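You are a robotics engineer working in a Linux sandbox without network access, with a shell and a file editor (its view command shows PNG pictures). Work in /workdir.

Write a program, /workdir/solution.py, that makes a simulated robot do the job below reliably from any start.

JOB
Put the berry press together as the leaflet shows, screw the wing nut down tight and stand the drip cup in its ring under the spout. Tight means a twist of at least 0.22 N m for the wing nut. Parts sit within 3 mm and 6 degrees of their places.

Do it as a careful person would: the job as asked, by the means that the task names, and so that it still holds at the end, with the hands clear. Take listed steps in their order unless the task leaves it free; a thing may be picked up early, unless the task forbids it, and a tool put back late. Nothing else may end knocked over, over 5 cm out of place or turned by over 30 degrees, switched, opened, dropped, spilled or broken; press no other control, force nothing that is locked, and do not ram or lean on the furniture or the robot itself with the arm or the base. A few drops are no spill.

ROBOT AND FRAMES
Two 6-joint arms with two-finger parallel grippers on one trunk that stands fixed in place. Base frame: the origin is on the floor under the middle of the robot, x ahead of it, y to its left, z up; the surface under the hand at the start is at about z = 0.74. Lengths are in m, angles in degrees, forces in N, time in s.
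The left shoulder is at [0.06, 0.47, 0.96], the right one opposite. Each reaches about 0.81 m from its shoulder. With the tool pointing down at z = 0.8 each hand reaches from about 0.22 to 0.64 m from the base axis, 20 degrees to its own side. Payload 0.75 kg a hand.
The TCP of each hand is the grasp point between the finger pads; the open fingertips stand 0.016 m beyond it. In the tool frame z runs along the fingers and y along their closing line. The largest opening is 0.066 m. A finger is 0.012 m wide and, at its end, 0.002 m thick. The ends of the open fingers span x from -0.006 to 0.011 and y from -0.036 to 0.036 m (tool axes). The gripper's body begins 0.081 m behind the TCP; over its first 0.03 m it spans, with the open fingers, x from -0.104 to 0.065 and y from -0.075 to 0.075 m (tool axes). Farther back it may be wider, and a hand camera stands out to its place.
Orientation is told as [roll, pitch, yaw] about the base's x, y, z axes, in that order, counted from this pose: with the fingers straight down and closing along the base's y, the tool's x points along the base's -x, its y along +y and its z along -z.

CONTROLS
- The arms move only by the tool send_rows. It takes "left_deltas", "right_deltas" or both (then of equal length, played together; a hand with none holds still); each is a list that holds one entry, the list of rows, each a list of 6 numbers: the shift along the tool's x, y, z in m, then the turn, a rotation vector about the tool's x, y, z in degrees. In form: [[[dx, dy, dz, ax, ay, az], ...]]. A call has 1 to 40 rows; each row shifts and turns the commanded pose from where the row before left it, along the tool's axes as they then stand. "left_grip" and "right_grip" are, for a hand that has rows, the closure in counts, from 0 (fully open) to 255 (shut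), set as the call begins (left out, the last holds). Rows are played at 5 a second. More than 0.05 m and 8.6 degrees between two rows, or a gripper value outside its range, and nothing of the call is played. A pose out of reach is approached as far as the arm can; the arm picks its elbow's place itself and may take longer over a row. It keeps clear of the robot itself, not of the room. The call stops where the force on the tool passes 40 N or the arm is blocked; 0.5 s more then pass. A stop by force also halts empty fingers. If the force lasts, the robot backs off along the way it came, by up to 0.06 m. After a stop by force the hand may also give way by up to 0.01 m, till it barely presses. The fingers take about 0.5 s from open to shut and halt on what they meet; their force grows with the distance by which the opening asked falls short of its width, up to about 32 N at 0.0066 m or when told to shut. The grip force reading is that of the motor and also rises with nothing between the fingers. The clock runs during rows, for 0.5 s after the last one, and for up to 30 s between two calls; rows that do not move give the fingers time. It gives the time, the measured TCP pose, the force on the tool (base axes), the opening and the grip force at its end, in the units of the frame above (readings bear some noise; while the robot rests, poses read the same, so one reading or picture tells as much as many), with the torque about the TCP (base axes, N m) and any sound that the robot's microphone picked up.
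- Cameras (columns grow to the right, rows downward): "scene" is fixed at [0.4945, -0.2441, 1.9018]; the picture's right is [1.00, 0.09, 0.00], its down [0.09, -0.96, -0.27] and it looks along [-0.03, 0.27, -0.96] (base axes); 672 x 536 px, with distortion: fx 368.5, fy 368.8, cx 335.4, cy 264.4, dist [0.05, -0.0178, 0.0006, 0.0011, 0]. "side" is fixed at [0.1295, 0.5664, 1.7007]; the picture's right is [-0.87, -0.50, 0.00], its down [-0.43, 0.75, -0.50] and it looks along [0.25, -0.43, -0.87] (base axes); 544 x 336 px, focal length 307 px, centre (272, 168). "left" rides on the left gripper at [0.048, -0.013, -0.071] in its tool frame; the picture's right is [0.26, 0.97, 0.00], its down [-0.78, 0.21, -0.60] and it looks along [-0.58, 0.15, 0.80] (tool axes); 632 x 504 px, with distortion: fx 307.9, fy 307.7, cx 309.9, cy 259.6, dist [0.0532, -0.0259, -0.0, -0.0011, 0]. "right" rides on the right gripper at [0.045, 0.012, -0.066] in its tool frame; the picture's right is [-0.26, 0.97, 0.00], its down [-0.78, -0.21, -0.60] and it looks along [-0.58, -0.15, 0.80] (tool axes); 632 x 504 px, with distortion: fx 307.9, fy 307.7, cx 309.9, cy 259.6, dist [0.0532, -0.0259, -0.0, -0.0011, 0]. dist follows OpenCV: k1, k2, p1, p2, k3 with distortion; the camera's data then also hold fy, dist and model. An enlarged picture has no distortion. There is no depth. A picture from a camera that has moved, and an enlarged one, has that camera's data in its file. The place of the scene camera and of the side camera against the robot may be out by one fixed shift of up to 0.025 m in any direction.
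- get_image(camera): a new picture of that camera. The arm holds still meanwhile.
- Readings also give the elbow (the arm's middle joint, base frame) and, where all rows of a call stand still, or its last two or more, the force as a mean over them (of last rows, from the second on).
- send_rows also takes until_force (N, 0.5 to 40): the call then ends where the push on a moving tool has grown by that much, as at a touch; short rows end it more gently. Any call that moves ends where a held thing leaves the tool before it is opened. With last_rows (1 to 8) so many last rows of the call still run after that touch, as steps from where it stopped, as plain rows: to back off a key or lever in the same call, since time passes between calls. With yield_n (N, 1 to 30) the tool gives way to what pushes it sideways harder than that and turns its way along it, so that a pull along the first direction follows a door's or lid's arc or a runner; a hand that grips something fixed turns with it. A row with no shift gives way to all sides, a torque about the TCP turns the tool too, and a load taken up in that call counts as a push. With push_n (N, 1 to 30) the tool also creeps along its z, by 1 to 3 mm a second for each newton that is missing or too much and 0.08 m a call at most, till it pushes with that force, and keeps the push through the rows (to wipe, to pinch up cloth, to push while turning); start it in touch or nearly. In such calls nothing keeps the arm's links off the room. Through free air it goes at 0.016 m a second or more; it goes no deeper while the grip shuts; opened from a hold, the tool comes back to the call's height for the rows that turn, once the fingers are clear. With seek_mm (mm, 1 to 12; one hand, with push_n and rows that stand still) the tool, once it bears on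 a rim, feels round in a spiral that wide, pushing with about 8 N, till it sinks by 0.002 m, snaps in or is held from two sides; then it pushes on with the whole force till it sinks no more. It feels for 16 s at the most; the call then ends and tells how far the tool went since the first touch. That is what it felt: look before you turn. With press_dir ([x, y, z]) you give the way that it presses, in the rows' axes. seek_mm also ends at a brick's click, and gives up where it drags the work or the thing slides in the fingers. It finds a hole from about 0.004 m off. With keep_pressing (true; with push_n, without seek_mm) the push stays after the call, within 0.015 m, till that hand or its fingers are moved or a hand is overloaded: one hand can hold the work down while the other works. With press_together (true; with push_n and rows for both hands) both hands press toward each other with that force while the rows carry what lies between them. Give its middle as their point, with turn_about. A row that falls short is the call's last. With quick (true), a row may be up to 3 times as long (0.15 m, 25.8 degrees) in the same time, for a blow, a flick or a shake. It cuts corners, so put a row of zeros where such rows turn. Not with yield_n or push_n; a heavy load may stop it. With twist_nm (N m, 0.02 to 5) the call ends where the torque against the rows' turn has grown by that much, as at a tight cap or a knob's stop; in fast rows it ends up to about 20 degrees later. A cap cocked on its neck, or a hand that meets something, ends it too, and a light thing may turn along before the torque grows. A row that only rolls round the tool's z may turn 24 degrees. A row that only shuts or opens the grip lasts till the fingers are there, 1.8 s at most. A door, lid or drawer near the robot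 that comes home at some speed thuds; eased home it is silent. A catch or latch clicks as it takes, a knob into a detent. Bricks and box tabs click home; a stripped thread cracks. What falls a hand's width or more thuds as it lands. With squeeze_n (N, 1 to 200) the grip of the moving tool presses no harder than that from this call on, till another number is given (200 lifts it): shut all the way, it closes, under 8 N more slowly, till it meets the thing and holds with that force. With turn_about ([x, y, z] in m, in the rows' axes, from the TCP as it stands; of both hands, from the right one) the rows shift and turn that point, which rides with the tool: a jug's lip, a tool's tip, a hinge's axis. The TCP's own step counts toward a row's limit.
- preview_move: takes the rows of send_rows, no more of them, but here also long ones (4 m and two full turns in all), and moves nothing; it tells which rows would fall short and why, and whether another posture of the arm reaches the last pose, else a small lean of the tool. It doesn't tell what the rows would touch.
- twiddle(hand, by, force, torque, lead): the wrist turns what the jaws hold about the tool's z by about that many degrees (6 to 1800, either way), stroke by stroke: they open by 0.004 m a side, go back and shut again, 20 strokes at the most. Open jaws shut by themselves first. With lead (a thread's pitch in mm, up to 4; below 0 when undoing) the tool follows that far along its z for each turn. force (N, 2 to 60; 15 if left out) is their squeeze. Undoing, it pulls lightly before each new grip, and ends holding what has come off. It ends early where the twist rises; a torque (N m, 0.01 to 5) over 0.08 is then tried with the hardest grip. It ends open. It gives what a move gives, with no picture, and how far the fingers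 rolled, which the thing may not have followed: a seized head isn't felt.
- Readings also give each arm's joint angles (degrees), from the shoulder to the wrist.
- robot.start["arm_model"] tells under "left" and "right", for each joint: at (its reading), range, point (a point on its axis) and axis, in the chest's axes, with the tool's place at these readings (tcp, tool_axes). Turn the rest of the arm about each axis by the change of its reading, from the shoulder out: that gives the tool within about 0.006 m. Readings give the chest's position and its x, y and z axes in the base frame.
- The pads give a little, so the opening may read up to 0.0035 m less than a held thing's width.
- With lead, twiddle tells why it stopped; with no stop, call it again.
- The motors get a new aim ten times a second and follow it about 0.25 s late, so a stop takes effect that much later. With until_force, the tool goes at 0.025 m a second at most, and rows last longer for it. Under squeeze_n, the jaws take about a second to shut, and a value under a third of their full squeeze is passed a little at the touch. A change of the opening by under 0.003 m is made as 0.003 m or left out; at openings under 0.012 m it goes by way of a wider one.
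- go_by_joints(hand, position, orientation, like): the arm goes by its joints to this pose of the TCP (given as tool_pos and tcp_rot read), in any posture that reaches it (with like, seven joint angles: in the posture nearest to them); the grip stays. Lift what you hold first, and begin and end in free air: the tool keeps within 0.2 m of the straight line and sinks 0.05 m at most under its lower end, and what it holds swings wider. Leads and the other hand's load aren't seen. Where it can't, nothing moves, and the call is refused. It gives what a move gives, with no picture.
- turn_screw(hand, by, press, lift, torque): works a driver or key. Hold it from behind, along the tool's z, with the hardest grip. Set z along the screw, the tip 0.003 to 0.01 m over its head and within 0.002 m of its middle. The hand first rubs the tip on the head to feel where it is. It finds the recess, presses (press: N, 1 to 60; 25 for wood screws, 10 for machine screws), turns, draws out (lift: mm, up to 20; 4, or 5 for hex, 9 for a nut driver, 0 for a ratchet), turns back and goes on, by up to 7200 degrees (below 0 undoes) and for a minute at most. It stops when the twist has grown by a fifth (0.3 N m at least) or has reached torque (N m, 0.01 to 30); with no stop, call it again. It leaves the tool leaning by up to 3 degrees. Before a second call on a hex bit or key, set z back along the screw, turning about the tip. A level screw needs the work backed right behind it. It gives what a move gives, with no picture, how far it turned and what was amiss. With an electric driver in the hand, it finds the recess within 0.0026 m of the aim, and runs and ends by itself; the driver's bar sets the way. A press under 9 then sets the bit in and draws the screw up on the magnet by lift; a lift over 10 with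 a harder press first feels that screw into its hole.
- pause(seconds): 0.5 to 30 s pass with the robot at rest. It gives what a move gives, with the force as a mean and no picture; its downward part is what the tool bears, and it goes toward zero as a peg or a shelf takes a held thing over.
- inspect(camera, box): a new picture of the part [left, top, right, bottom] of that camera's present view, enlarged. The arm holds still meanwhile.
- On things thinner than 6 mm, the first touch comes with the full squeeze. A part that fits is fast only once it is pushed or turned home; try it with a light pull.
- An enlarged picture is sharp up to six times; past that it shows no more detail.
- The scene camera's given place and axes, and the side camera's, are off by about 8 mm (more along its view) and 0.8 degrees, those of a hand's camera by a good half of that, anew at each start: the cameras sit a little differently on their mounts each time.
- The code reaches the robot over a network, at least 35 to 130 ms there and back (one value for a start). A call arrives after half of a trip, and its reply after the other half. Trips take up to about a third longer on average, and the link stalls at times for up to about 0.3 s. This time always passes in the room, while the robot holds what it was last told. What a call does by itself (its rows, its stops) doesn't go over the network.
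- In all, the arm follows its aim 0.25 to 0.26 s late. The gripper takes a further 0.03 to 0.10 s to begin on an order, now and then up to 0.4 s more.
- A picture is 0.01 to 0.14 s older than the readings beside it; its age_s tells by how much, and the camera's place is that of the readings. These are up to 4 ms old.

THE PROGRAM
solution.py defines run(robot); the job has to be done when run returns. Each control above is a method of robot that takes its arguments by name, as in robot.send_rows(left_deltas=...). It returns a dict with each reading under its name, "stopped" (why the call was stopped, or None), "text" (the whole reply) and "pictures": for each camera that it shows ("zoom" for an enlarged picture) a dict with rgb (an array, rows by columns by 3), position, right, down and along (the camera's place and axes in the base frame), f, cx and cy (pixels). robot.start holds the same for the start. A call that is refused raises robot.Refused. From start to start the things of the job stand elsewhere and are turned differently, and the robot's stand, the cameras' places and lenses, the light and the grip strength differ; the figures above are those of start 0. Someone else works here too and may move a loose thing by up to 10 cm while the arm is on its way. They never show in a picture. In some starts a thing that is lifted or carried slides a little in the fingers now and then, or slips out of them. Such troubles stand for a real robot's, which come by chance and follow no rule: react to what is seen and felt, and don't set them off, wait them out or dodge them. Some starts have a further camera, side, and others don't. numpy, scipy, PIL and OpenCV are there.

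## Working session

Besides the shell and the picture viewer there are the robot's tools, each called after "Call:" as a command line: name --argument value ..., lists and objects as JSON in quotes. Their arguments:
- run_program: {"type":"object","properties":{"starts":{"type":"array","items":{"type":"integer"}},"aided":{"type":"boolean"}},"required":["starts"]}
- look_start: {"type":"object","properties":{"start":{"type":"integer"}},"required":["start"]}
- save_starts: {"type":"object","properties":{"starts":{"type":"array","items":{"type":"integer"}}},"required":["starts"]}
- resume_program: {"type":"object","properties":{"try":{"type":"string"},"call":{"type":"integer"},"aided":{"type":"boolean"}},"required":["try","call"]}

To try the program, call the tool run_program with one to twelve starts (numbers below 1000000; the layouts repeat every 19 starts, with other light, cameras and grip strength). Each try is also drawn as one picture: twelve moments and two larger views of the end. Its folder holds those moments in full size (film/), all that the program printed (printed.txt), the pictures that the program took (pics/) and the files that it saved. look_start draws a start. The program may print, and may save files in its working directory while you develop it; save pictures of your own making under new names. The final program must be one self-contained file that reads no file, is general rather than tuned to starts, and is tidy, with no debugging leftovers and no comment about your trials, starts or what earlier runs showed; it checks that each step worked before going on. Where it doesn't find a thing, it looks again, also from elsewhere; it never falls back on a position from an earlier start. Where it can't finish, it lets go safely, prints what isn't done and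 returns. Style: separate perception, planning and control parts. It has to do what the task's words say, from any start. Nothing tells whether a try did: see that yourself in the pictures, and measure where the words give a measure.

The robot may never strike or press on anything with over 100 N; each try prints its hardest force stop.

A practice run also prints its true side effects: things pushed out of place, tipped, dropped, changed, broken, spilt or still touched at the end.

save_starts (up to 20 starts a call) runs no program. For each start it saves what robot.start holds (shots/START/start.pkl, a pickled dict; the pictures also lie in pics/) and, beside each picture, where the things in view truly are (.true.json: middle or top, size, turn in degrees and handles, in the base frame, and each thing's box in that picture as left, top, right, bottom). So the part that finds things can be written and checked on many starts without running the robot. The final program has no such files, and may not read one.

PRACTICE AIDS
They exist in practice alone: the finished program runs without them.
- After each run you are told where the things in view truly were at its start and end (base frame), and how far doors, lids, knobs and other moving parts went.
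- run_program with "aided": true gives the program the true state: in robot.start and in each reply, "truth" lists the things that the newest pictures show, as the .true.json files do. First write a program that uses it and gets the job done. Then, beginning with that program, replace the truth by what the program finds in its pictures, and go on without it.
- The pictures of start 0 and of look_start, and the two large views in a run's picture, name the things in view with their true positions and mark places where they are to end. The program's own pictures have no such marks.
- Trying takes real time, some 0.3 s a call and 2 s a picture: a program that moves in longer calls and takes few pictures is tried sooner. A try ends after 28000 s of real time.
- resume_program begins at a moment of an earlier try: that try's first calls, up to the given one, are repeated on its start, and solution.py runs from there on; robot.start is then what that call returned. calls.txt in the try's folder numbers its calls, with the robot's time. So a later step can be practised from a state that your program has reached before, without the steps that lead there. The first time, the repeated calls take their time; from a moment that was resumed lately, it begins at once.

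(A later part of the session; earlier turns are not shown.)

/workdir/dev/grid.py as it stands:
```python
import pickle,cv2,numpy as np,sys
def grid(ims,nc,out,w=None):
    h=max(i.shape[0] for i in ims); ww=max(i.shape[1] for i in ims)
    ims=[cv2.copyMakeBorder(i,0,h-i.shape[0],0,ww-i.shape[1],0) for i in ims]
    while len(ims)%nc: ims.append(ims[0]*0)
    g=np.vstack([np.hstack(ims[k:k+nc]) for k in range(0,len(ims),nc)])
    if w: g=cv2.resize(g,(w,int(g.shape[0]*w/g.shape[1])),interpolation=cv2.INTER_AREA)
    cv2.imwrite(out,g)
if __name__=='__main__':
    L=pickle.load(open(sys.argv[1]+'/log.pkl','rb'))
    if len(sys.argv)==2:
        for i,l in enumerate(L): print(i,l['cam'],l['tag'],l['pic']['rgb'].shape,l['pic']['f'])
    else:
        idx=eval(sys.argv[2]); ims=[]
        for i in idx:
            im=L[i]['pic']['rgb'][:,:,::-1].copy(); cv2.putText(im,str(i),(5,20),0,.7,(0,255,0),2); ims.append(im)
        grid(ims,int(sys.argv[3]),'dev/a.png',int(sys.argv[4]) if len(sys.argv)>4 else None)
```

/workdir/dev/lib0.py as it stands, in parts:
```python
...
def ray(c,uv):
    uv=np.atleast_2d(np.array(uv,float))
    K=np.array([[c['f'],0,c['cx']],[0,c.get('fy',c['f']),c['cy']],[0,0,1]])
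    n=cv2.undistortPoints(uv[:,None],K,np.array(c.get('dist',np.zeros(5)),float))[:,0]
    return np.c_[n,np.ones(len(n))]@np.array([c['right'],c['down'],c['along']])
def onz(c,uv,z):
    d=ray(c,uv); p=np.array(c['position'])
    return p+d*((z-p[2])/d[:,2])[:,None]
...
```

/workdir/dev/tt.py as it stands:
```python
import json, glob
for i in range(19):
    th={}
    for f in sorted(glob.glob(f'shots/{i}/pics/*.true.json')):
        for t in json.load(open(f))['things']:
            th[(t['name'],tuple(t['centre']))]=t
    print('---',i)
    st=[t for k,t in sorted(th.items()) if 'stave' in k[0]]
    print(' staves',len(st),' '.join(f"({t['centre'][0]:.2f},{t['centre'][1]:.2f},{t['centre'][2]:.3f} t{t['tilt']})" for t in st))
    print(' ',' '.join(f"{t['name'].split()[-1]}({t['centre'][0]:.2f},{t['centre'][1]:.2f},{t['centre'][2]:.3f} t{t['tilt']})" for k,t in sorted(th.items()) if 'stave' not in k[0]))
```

View /workdir/dev/a.png

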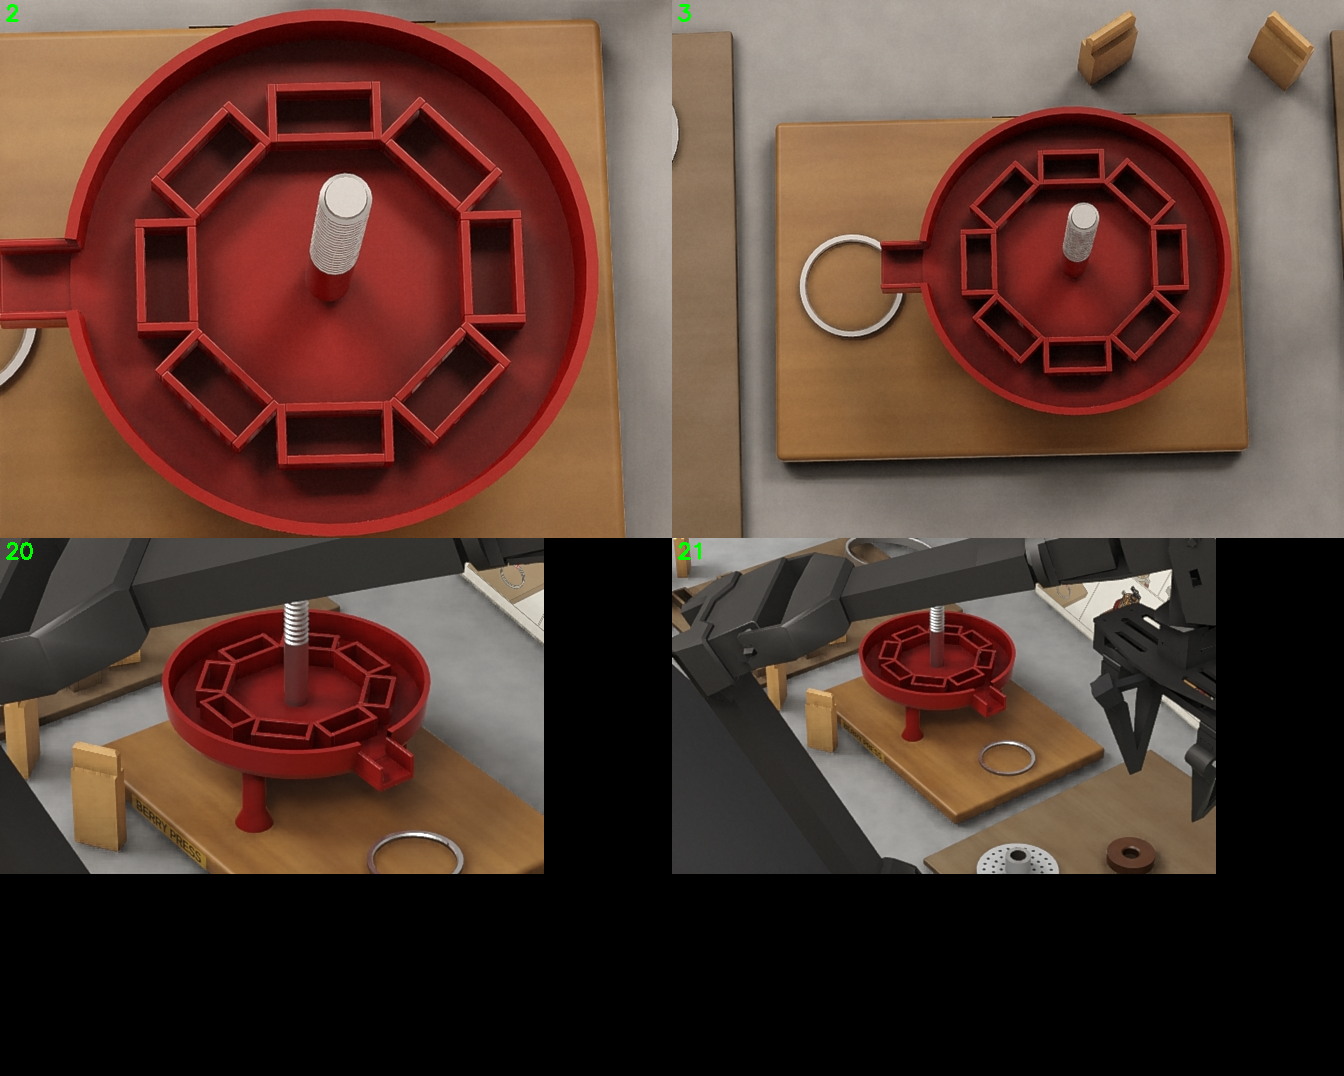

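```bash
cd /workdir; python3 dev/grid.py runs/004_start18 "[4,5,7,13,14,15,17,18,19]" 3; cp dev/a.png dev/b.png; python3 dev/grid.py runs/004_start18 "[38,39,40,41,42,43]" 3
```

```text
(no output)
```

View /workdir/dev/b.png

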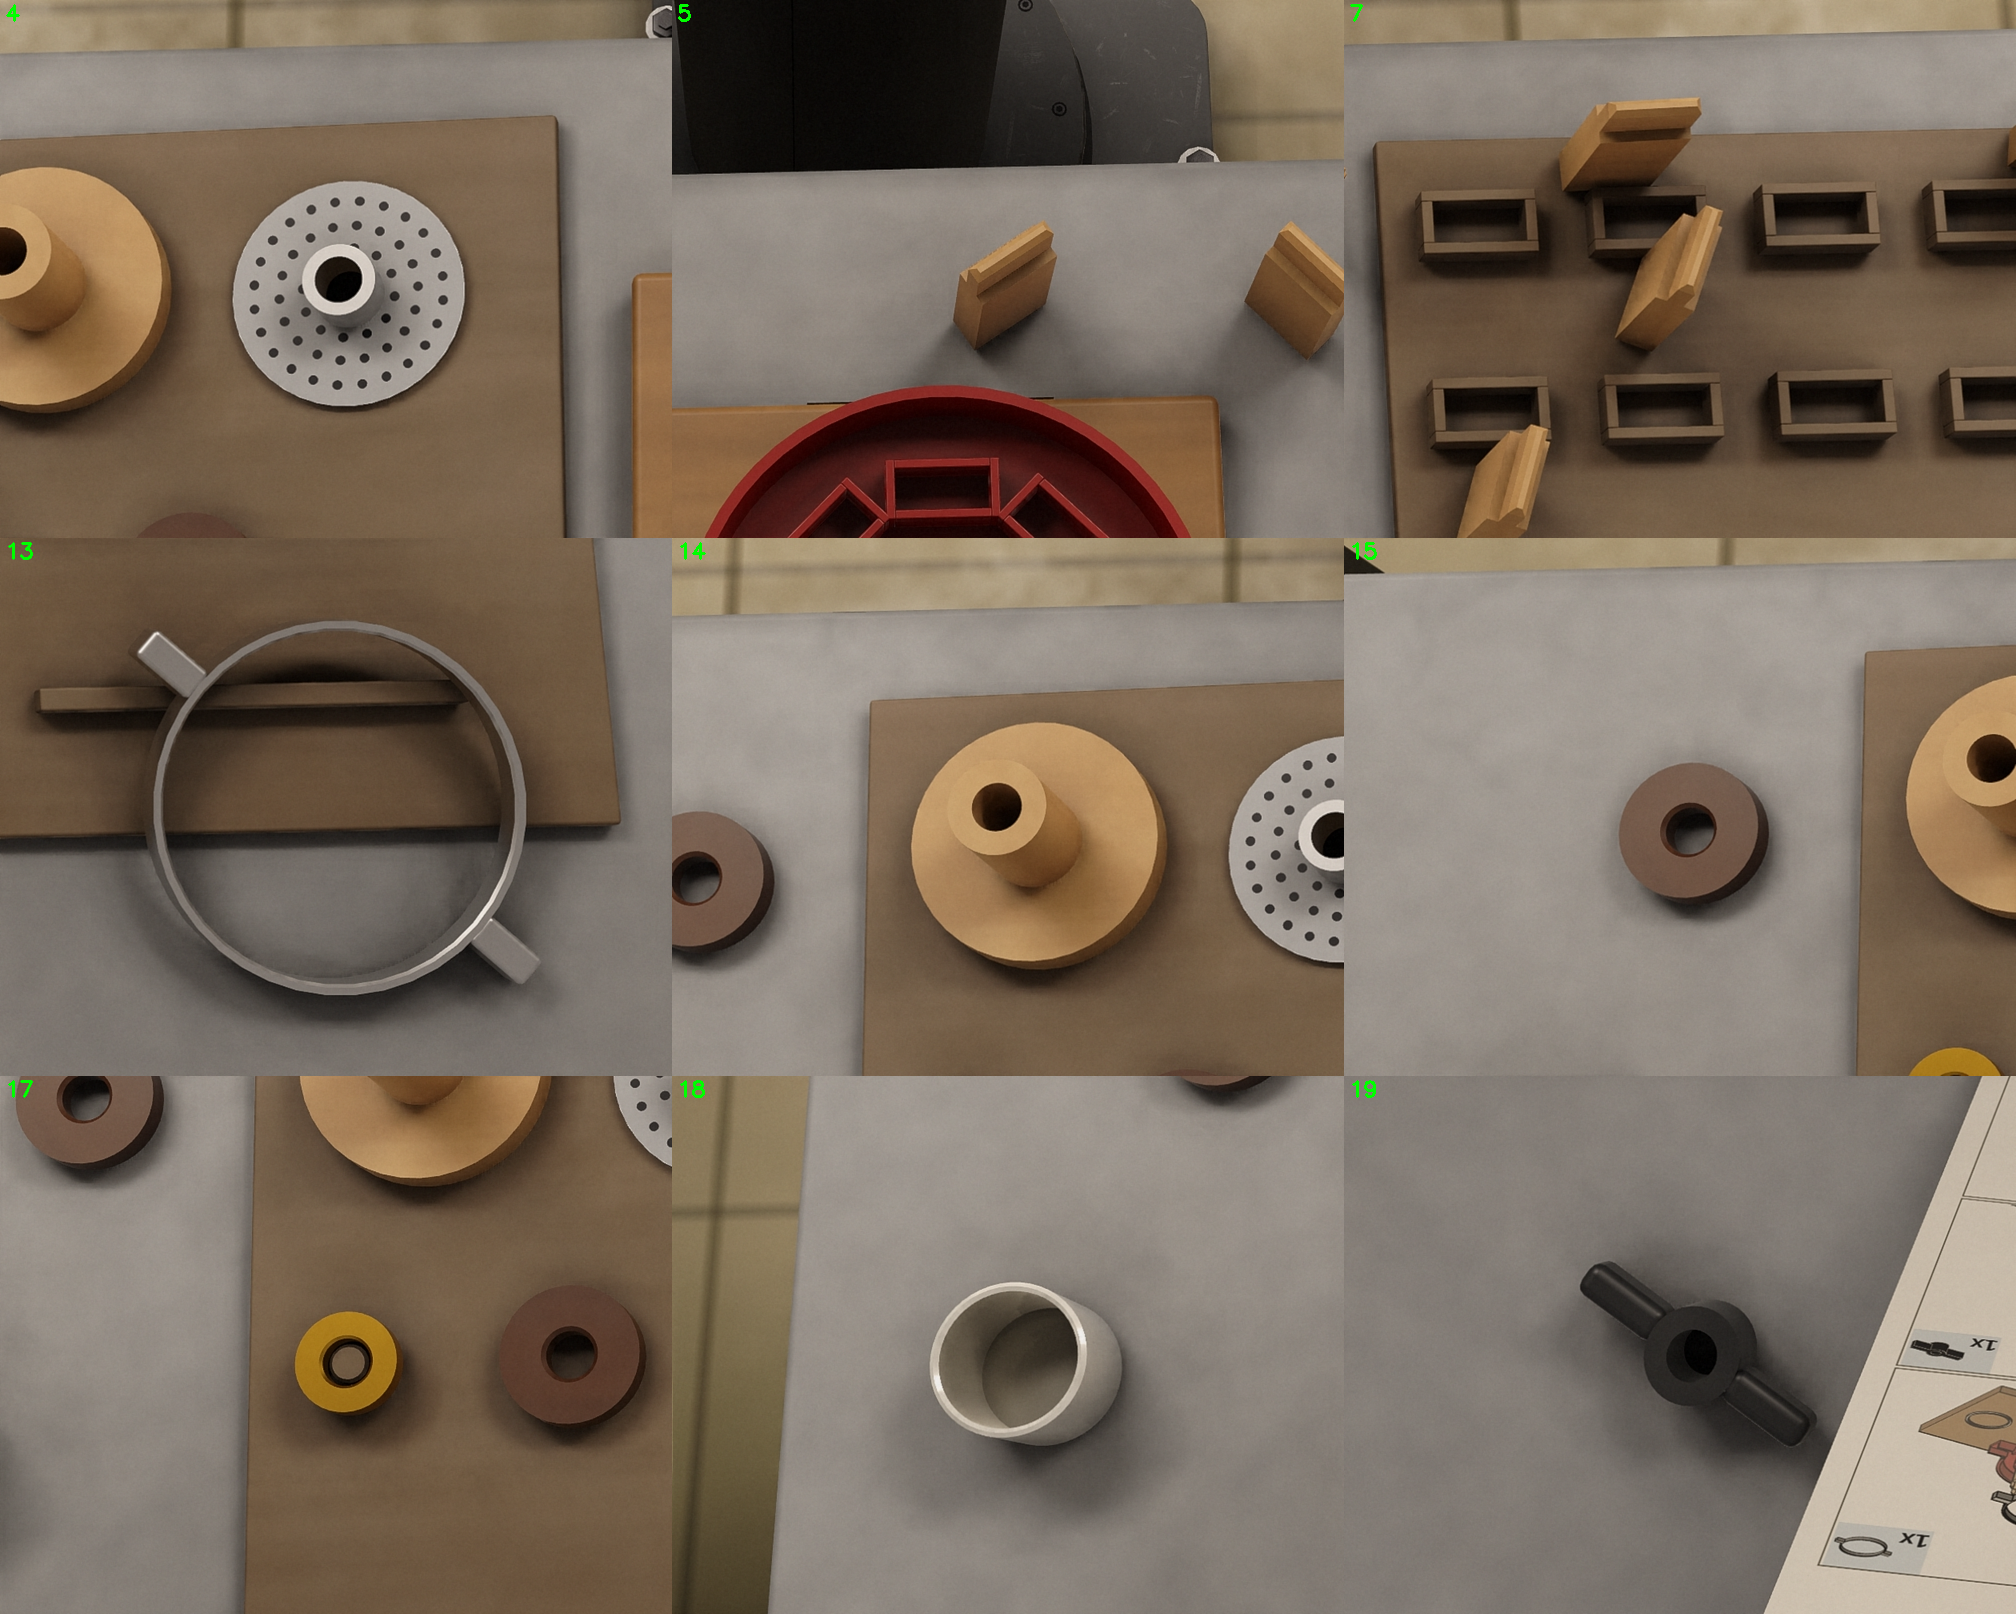

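View /workdir/dev/a.png

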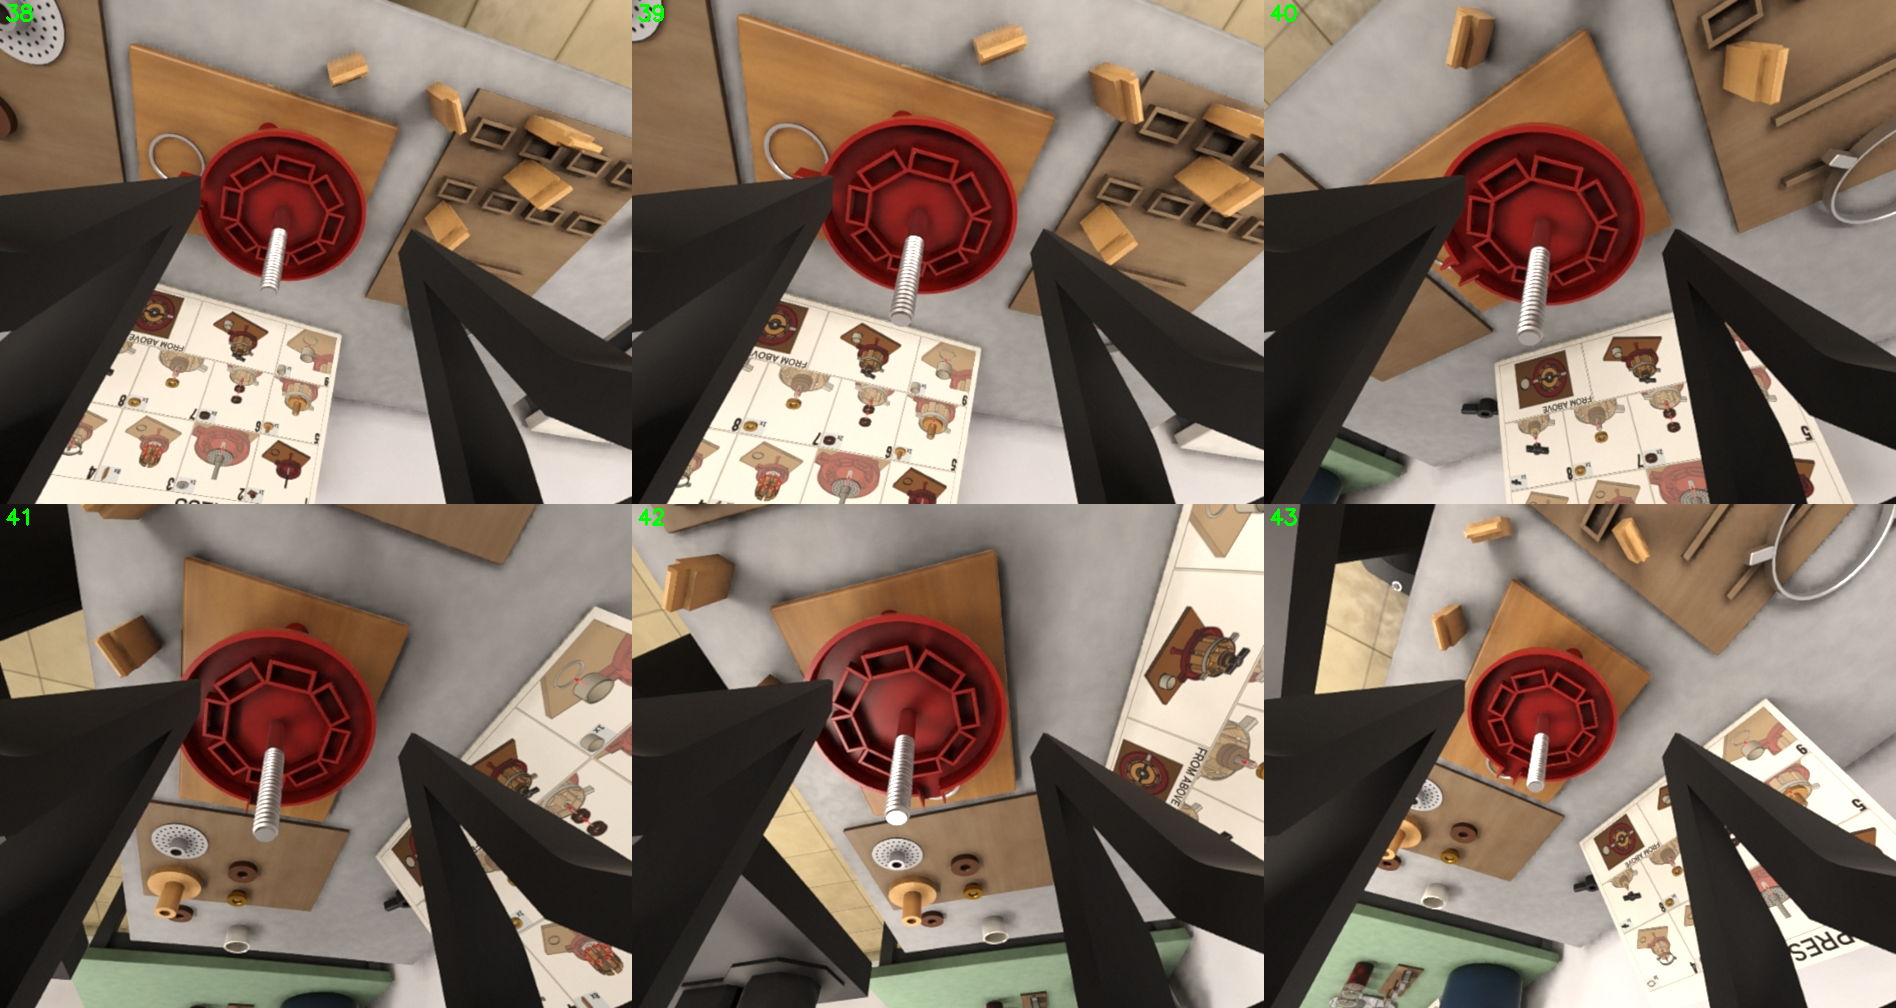

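```bash
cd /workdir; cat > dev/reach.py <<'E'
import sys; sys.path.insert(0,'dev')
from lib0 import *
import json,glob
for i in range(19):
    s=pickle.load(open(f'shots/{i}/start.pkl','rb'))
    out=[]
    for cam in ('scene',):
        c=s['pictures'][cam]
        # correct camera by truth boxes
        T=json.load(open(f'shots/{i}/pics/000_{cam}.true.json'))['things']
        T=[t for t in T if t['name'] in('spacer block','thrust washer','wing nut','steel hoop','sieve disc','basket stave')]
        off=np.median([np.array(t['centre'])-onz(c,[(t['box'][0]+t['box'][2])/2,(t['box'][1]+t['box'][3])/2],t['centre'][2])[0] for t in T],0)
        im=c['rgb'].astype(float)
        m=((im[...,0]>2.3*im[...,1])&(im[...,0]>2.0*im[...,2])&(im[...,0]>35)).astype(np.uint8)
        m=cv2.morphologyEx(m,cv2.MORPH_CLOSE,np.ones((5,5)))
        n,lab,st,cen=cv2.connectedComponentsWithStats(m); k=1+np.argmax(st[1:,4])
        v,u=np.nonzero(lab==k); P=onz(c,np.c_[u,v],0.83)+off
        G=np.zeros((1200,1600),np.uint8)
        hull=cv2.convexHull(np.int32(np.c_[P[:,1]*1000+800,P[:,0]*1000])); cv2.fillPoly(G,[hull],1)
        D=cv2.distanceTransform(G,cv2.DIST_L2,5); a,b=np.unravel_index(D.argmax(),D.shape)
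        B=np.array([a/1000,(b-800)/1000])
    L=s['arm_model']['left']['point'][1]; R=s['arm_model']['right']['point'][1]
    print(i,B,round(D.max()),off.round(3),'dL %.3f dR %.3f'%(np.linalg.norm(B-L[:2]),np.linalg.norm(B-R[:2])),L,s['chest position'])
E
python3 dev/reach.py
```

```text
0 [0.439 0.023] 84 [-0.008 -0.021 -0.   ] dL 0.586 dR 0.622 [0.06, 0.47, 0.0] [-0.0001, -0.0, 0.96]Traceback (most recent call last):
  File "/workdir/dev/reach.py", line 12, in <module>
    off=np.median([np.array(t['centre'])-onz(c,[(t['box'][0]+t['box'][2])/2,(t['box'][1]+t['box'][3])/2],t['centre'][2])[0] for t in T],0)
                                                 ~^^^^^^^
KeyError: 'box'
```

```bash
cd /workdir; sed -i "s/T=\[t for t in T if t/T=[t for t in T if 'box' in t and t/" dev/reach.py; python3 dev/reach.py
```

```text
0 [0.439 0.023] 84 [-0.008 -0.021 -0.   ] dL 0.586 dR 0.622 [0.06, 0.47, 0.0] [-0.0001, -0.0, 0.96]
1 [0.441 0.031] 79 [0.008 0.008 0.   ] dL 0.581 dR 0.629 [0.06, 0.47, 0.0] [0.0001, -0.0, 0.9599]
2 [0.435 0.116] 88 [-0.004 -0.005  0.   ] dL 0.516 dR 0.696 [0.06, 0.47, 0.0] [0.0002, -0.0001, 0.96]
3 [0.387 0.07 ] 88 [0.015 0.006 0.   ] dL 0.517 dR 0.631 [0.06, 0.47, 0.0] [0.0001, -0.0001, 0.9601]
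4 [0.462 0.157] 46 [-0.006 -0.004 -0.   ] dL 0.509 dR 0.745 [0.06, 0.47, 0.0] [0.0, 0.0001, 0.96]
5 [0.438 0.216] 89 [ 0.02  -0.021 -0.   ] dL 0.455 dR 0.783 [0.06, 0.47, 0.0] [-0.0001, 0.0001, 0.9601]
6 [0.439 0.12 ] 87 [0.018 0.016 0.   ] dL 0.516 dR 0.701 [0.06, 0.47, 0.0] [0.0001, -0.0003, 0.9601]
7 [ 0.381 -0.025] 82 [-0.018 -0.019  0.   ] dL 0.590 dR 0.549 [0.06, 0.47, 0.0] [-0.0, 0.0001, 0.9599]
8 [0.539 0.021] 87 [ 0.008  0.018 -0.   ] dL 0.657 dR 0.686 [0.06, 0.47, 0.0] [0.0001, 0.0001, 0.96]
9 [ 0.441 -0.08 ] 84 [-0.016 -0.006  0.   ] dL 0.669 dR 0.545 [0.06, 0.47, 0.0] [0.0001, -0.0, 0.96]
10 [0.442 0.114] 85 [ 0.01  -0.014  0.   ] dL 0.522 dR 0.698 [0.06, 0.47, 0.0] [-0.0001, 0.0, 0.9602]
11 [ 0.432 -0.126] 87 [-0.016 -0.005  0.   ] dL 0.703 dR 0.507 [0.06, 0.47, 0.0] [-0.0001, 0.0001, 0.9599]
12 [0.438 0.117] 88 [-0.002 -0.021  0.   ] dL 0.517 dR 0.698 [0.06, 0.47, 0.0] [0.0001, -0.0002, 0.96]
13 [0.434 0.123] 85 [-0.028  0.016  0.   ] dL 0.510 dR 0.701 [0.06, 0.47, 0.0] [0.0001, -0.0, 0.9601]
14 [0.434 0.125] 84 [ 0.     0.021 -0.   ] dL 0.509 dR 0.703 [0.06, 0.47, 0.0] [-0.0001, 0.0, 0.96]
15 [ 0.439 -0.079] 86 [0.013 0.008 0.   ] dL 0.667 dR 0.545 [0.06, 0.47, 0.0] [0.0002, 0.0003, 0.96]
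16 [0.44  0.217] 87 [-0.028  0.005 -0.   ] dL 0.457 dR 0.785 [0.06, 0.47, 0.0] [-0.0001, -0.0, 0.9599]
17 [ 0.437 -0.082] 87 [-0.009 -0.013 -0.   ] dL 0.668 dR 0.541 [0.06, 0.47, 0.0] [0.0001, -0.0001, 0.9601]
18 [0.437 0.02 ] 87 [-0.005  0.001  0.   ] dL 0.587 dR 0.618 [0.06, 0.47, 0.0] [0.0001, 0.0, 0.9599]
```

Call:
save_starts --starts '[19,20,21,22,38,57,1000,1001,1002,1003,50000,50001,777777,777778]'

```text
shots/19: start.pkl, pics/000_scene.true.json, pics/000_right.true.json, pics/000_left.true.json, pics/000_side.true.json
shots/20: start.pkl, pics/000_scene.true.json, pics/000_right.true.json, pics/000_left.true.json, pics/000_side.true.json
shots/21: start.pkl, pics/000_scene.true.json, pics/000_right.true.json, pics/000_left.true.json, pics/000_side.true.json
shots/22: start.pkl, pics/000_scene.true.json, pics/000_right.true.json, pics/000_left.true.json, pics/000_side.true.json
shots/38: start.pkl, pics/000_scene.true.json, pics/000_right.true.json, pics/000_left.true.json, pics/000_side.true.json
shots/57: start.pkl, pics/000_scene.true.json, pics/000_right.true.json, pics/000_left.true.json, pics/000_side.true.json
shots/1000: start.pkl, pics/000_scene.true.json, pics/000_right.true.json, pics/000_left.true.json, pics/000_side.true.json
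shots/1001: start.pkl, pics/000_scene.true.json, pics/000_right.true.json, pics/000_left.true.json, pics/000_side.true.json
shots/1002: start.pkl, pics/000_scene.true.json, pics/000_right.true.json, pics/000_left.true.json, pics/000_side.true.json
shots/1003: start.pkl, pics/000_scene.true.json, pics/000_right.true.json, pics/000_left.true.json, pics/000_side.true.json
shots/50000: start.pkl, pics/000_scene.true.json, pics/000_right.true.json, pics/000_left.true.json, pics/000_side.true.json
shots/50001: start.pkl, pics/000_scene.true.json, pics/000_right.true.json, pics/000_left.true.json, pics/000_side.true.json
shots/777777: start.pkl, pics/000_scene.true.json, pics/000_right.true.json, pics/000_left.true.json, pics/000_side.true.json
shots/777778: start.pkl, pics/000_scene.true.json, pics/000_right.true.json, pics/000_left.true.json, pics/000_side.true.json
```

```bash
cd /workdir; sed -i "s/for i in range(19):/for i in [0,19,38,57,1,20,2,21,3,22,1000,1001,1002,1003,50000,50001,777777,777778]:/; s/print(i,B/print(i,i%19,B/" dev/reach.py; python3 dev/reach.py;  sed -i "s/for i in range(19):/for i in [0,19,38,57,1,20]:/" dev/tt.py; python3 dev/tt.py; python3 - <<'E'
import pickle,cv2,numpy as np,sys
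sys.path.insert(0,'dev')
from grid import grid
grid([pickle.load(open(f'shots/{i}/start.pkl','rb'))['pictures']['scene']['rgb'][:,:,::-1] for i in [19,38,57,20,1000,50000]],3,'dev/a.png',1600)
E
```

```text
0 0 [0.439 0.023] 84 [-0.008 -0.021 -0.   ] dL 0.586 dR 0.622 [0.06, 0.47, 0.0] [-0.0001, -0.0, 0.96]
19 0 [0.44  0.021] 85 [-0.014 -0.006  0.   ] dL 0.588 dR 0.621 [0.06, 0.47, 0.0] [0.0001, 0.0001, 0.9601]
38 0 [0.437 0.022] 85 [-0.01   0.008 -0.   ] dL 0.586 dR 0.620 [0.06, 0.47, 0.0] [0.0002, 0.0003, 0.96]
57 0 [0.44 0.02] 87 [ 0.012 -0.002  0.   ] dL 0.589 dR 0.620 [0.06, 0.47, 0.0] [-0.0001, 0.0001, 0.96]
1 1 [0.441 0.031] 79 [0.008 0.008 0.   ] dL 0.581 dR 0.629 [0.06, 0.47, 0.0] [0.0001, -0.0, 0.9599]
20 1 [0.443 0.027] 83 [ 0.014  0.008 -0.   ] dL 0.586 dR 0.627 [0.06, 0.47, 0.0] [0.0, 0.0001, 0.96]
2 2 [0.435 0.116] 88 [-0.004 -0.005  0.   ] dL 0.516 dR 0.696 [0.06, 0.47, 0.0] [0.0002, -0.0001, 0.96]
21 2 [0.436 0.12 ] 87 [-0.009  0.001 -0.   ] dL 0.514 dR 0.700 [0.06, 0.47, 0.0] [0.0, -0.0001, 0.9601]
3 3 [0.387 0.07 ] 88 [0.015 0.006 0.   ] dL 0.517 dR 0.631 [0.06, 0.47, 0.0] [0.0001, -0.0001, 0.9601]
22 3 [0.389 0.075] 86 [ 0.019 -0.003 -0.   ] dL 0.514 dR 0.637 [0.06, 0.47, 0.0] [0.0, 0.0, 0.9598]
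1000 12 [0.439 0.119] 87 [ 0.007 -0.005 -0.   ] dL 0.517 dR 0.700 [0.06, 0.47, 0.0] [-0.0, 0.0, 0.96]
1001 13 [0.44  0.119] 85 [0.025 0.008 0.   ] dL 0.517 dR 0.701 [0.06, 0.47, 0.0] [0.0001, 0.0002, 0.96]
1002 14 [0.436 0.12 ] 88 [-0.009  0.003 -0.   ] dL 0.514 dR 0.700 [0.06, 0.47, 0.0] [-0.0001, 0.0, 0.9599]
1003 15 [ 0.452 -0.116] 54 [0.023 0.008 0.   ] dL 0.705 dR 0.528 [0.06, 0.47, 0.0] [-0.0001, -0.0001, 0.96]
50000 11 [ 0.438 -0.134] 90 [-0.007  0.005 -0.   ] dL 0.713 dR 0.506 [0.06, 0.47, 0.0] [-0.0001, -0.0001, 0.9601]
50001 12 [0.439 0.122] 87 [0.003 0.017 0.   ] dL 0.515 dR 0.703 [0.06, 0.47, 0.0] [-0.0, -0.0, 0.96]
777777 12 [0.436 0.12 ] 89 [-0.004  0.013  0.   ] dL 0.514 dR 0.700 [0.06, 0.47, 0.0] [0.0, -0.0, 0.96]
777778 13 [0.436 0.119] 89 [-0.017  0.021 -0.   ] dL 0.514 dR 0.699 [0.06, 0.47, 0.0] [-0.0, 0.0001, 0.96]
--- 0
 staves 8 (0.26,0.12,0.747 t90) (0.29,0.25,0.787 t0) (0.30,0.43,0.787 t0) (0.43,0.20,0.787 t0) (0.44,0.49,0.779 t0) (0.47,0.16,0.779 t0) (0.49,0.48,0.779 t0) (0.58,0.15,0.779 t0)
  cup(0.39,-0.51,0.757 t0) plate(0.37,-0.38,0.778 t0) disc(0.36,-0.26,0.759 t0) block(0.60,-0.09,0.745 t0) block(0.63,-0.21,0.752 t16) hoop(0.48,0.34,0.761 t4) washer(0.48,-0.40,0.760 t0) nut(0.52,-0.33,0.760 t0)
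--- 19
 staves 8 (0.26,0.12,0.747 t90) (0.29,0.25,0.787 t0) (0.30,0.43,0.787 t0) (0.43,0.20,0.787 t0) (0.44,0.49,0.779 t0) (0.47,0.16,0.779 t0) (0.49,0.48,0.779 t0) (0.58,0.15,0.779 t0)
  cup(0.39,-0.51,0.757 t0) plate(0.37,-0.38,0.778 t0) disc(0.36,-0.26,0.759 t0) block(0.60,-0.09,0.745 t0) block(0.63,-0.21,0.752 t16) hoop(0.48,0.34,0.761 t4) washer(0.48,-0.40,0.760 t0) nut(0.52,-0.33,0.760 t0)
--- 38
 staves 8 (0.26,0.12,0.747 t90) (0.29,0.25,0.787 t0) (0.30,0.43,0.787 t0) (0.43,0.20,0.787 t0) (0.44,0.49,0.779 t0) (0.47,0.16,0.779 t0) (0.49,0.48,0.779 t0) (0.58,0.15,0.779 t0)
  cup(0.39,-0.51,0.757 t0) plate(0.37,-0.38,0.778 t0) disc(0.36,-0.26,0.759 t0) block(0.60,-0.09,0.745 t0) block(0.63,-0.21,0.752 t16) hoop(0.48,0.34,0.761 t4) washer(0.48,-0.40,0.760 t0) nut(0.52,-0.33,0.760 t0)
--- 57
 staves 8 (0.26,0.12,0.747 t90) (0.29,0.25,0.787 t0) (0.30,0.43,0.787 t0) (0.43,0.20,0.787 t0) (0.44,0.49,0.779 t0) (0.47,0.16,0.779 t0) (0.50,0.48,0.779 t0) (0.58,0.15,0.779 t0)
  cup(0.39,-0.51,0.757 t0) plate(0.37,-0.38,0.778 t0) disc(0.36,-0.26,0.759 t0) block(0.60,-0.09,0.745 t0) block(0.63,-0.21,0.752 t16) hoop(0.48,0.34,0.761 t4) washer(0.48,-0.40,0.760 t0) nut(0.52,-0.33,0.760 t0)
--- 1
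 staves 8 (0.28,0.06,0.779 t0) (0.29,0.10,0.779 t0) (0.31,0.32,0.787 t0) (0.32,0.48,0.779 t0) (0.39,0.50,0.779 t0) (0.47,0.53,0.779 t0) (0.59,0.14,0.779 t0) (0.61,0.07,0.779 t0)
  cup(0.50,-0.31,0.765 t0) plate(0.42,-0.55,0.770 t0) disc(0.34,-0.25,0.759 t0) block(0.48,-0.21,0.753 t0) block(0.73,-0.39,0.745 t0) hoop(0.58,0.30,0.762 t13) washer(0.46,-0.40,0.760 t0) nut(0.67,-0.20,0.752 t0)
--- 20
 staves 8 (0.28,0.06,0.779 t0) (0.29,0.10,0.779 t0) (0.31,0.32,0.787 t0) (0.32,0.48,0.779 t0) (0.39,0.50,0.779 t0) (0.47,0.53,0.779 t0) (0.59,0.14,0.779 t0) (0.61,0.07,0.779 t0)
  cup(0.50,-0.31,0.765 t0) plate(0.42,-0.55,0.770 t0) disc(0.34,-0.25,0.759 t0) block(0.48,-0.21,0.753 t0) block(0.73,-0.39,0.745 t0) hoop(0.58,0.30,0.762 t13) washer(0.46,-0.40,0.760 t0) nut(0.67,-0.20,0.752 t0)
```

View /workdir/dev/a.png

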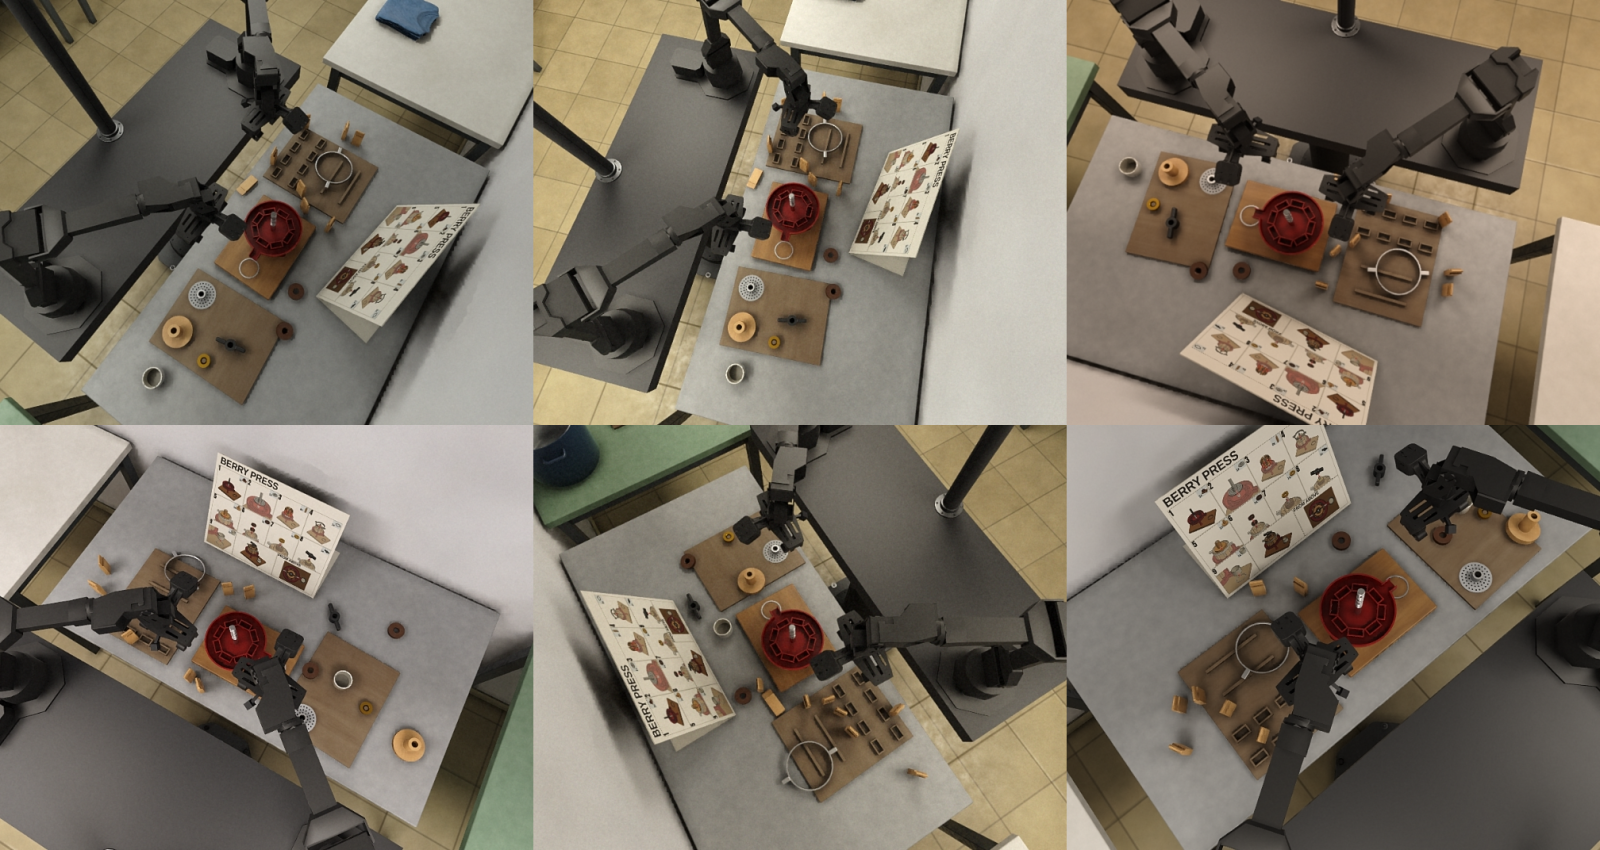

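```bash
cd /workdir; cat > dev/basefit.py <<'E'
import sys; sys.path.insert(0,'dev')
from lib0 import *
from scipy.optimize import least_squares
from scipy.ndimage import map_coordinates
L=pickle.load(open('runs/004_start18/log.pkl','rb'))
# hand-picked points: base frame has x toward the spout
def pts(d):
    o={}
    for k in range(8):
        a=k*np.pi/4; c,s=np.cos(a),np.sin(a)
        for sr in(-1,1):
            for st in(-1,1):
                r=d['R']+sr*d['a']; t=st*d['b']; o[k,sr,st]=[r*c-t*s,r*s+t*c,d['zp']]
    return o
im=L[2]['pic']['rgb'][:,:,::-1]
cv2.imwrite('dev/a.png',cv2.resize(im,None,fx=2,fy=2,interpolation=cv2.INTER_CUBIC))
im=L[20]['pic']['rgb'][:,:,::-1]
cv2.imwrite('dev/b.png',cv2.resize(im,None,fx=2.5,fy=2.5,interpolation=cv2.INTER_CUBIC))
for i in (2,20):
    c=L[i]['pic']; print({k:v for k,v in c.items() if k!='rgb'})
def tri(obs):
    A=np.zeros((3,3));b=np.zeros(3)
    for c,uv in obs:
        d=ray(c,uv)[0]; d/=np.linalg.norm(d); M=np.eye(3)-np.outer(d,d); A+=M; b+=M@c['position']
    return np.linalg.solve(A,b)
print('floor',tri([(L[2]['pic'],(328,281)),(L[20]['pic'],(296,700-538))]))
print('ring',tri([(L[3]['pic'],(851-672,285)),(L[21]['pic'],(1007-672,757-538))]))
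print('sieve top',tri([(L[4]['pic'],(338,279)),(L[21]['pic'],(1017-672,855-538))]))
print('spacer top',tri([(L[17]['pic'],(570,1354-1076)),(L[21]['pic'],(1130-672,851-538))]))
print('rim',tri([(L[2]['pic'],(332,272)),(L[20]['pic'],(296,682-538))]))
print('board corner',tri([(L[3]['pic'],(776-672,124)),(L[21]['pic'],(958-672,812-538))]))
E
python3 dev/basefit.py
```

```text
{'position': array([ 0.6452, -0.0338,  1.9177]), 'right': array([0.016 , 0.9999, 0.    ]), 'down': array([ 0.9814, -0.0157, -0.1913]), 'along': array([-0.1913,  0.0031, -0.9815]), 'f': 3332.2, 'cx': 177.3, 'cy': 247.1, 'age_s': 0.096}
{'position': array([-0.4623, -1.2395,  1.8355]), 'right': array([ 0.8111, -0.5849,  0.    ]), 'down': array([-0.3319, -0.4603, -0.8234]), 'along': array([ 0.4816,  0.6679, -0.5675]), 'f': 2759.3, 'cx': 286.9, 'cy': 221.8, 'age_s': 0.113}
floor [0.44625564 0.01723808 0.81659705]
ring [ 0.44638343 -0.11438911  0.76265386]
sieve top [ 0.34619937 -0.26179502  0.77034754]
spacer top [ 0.45224399 -0.31443401  0.75924679]
rim [0.44613781 0.01770207 0.8309118 ]
board corner [ 0.34524851 -0.1598255   0.76123789]
```

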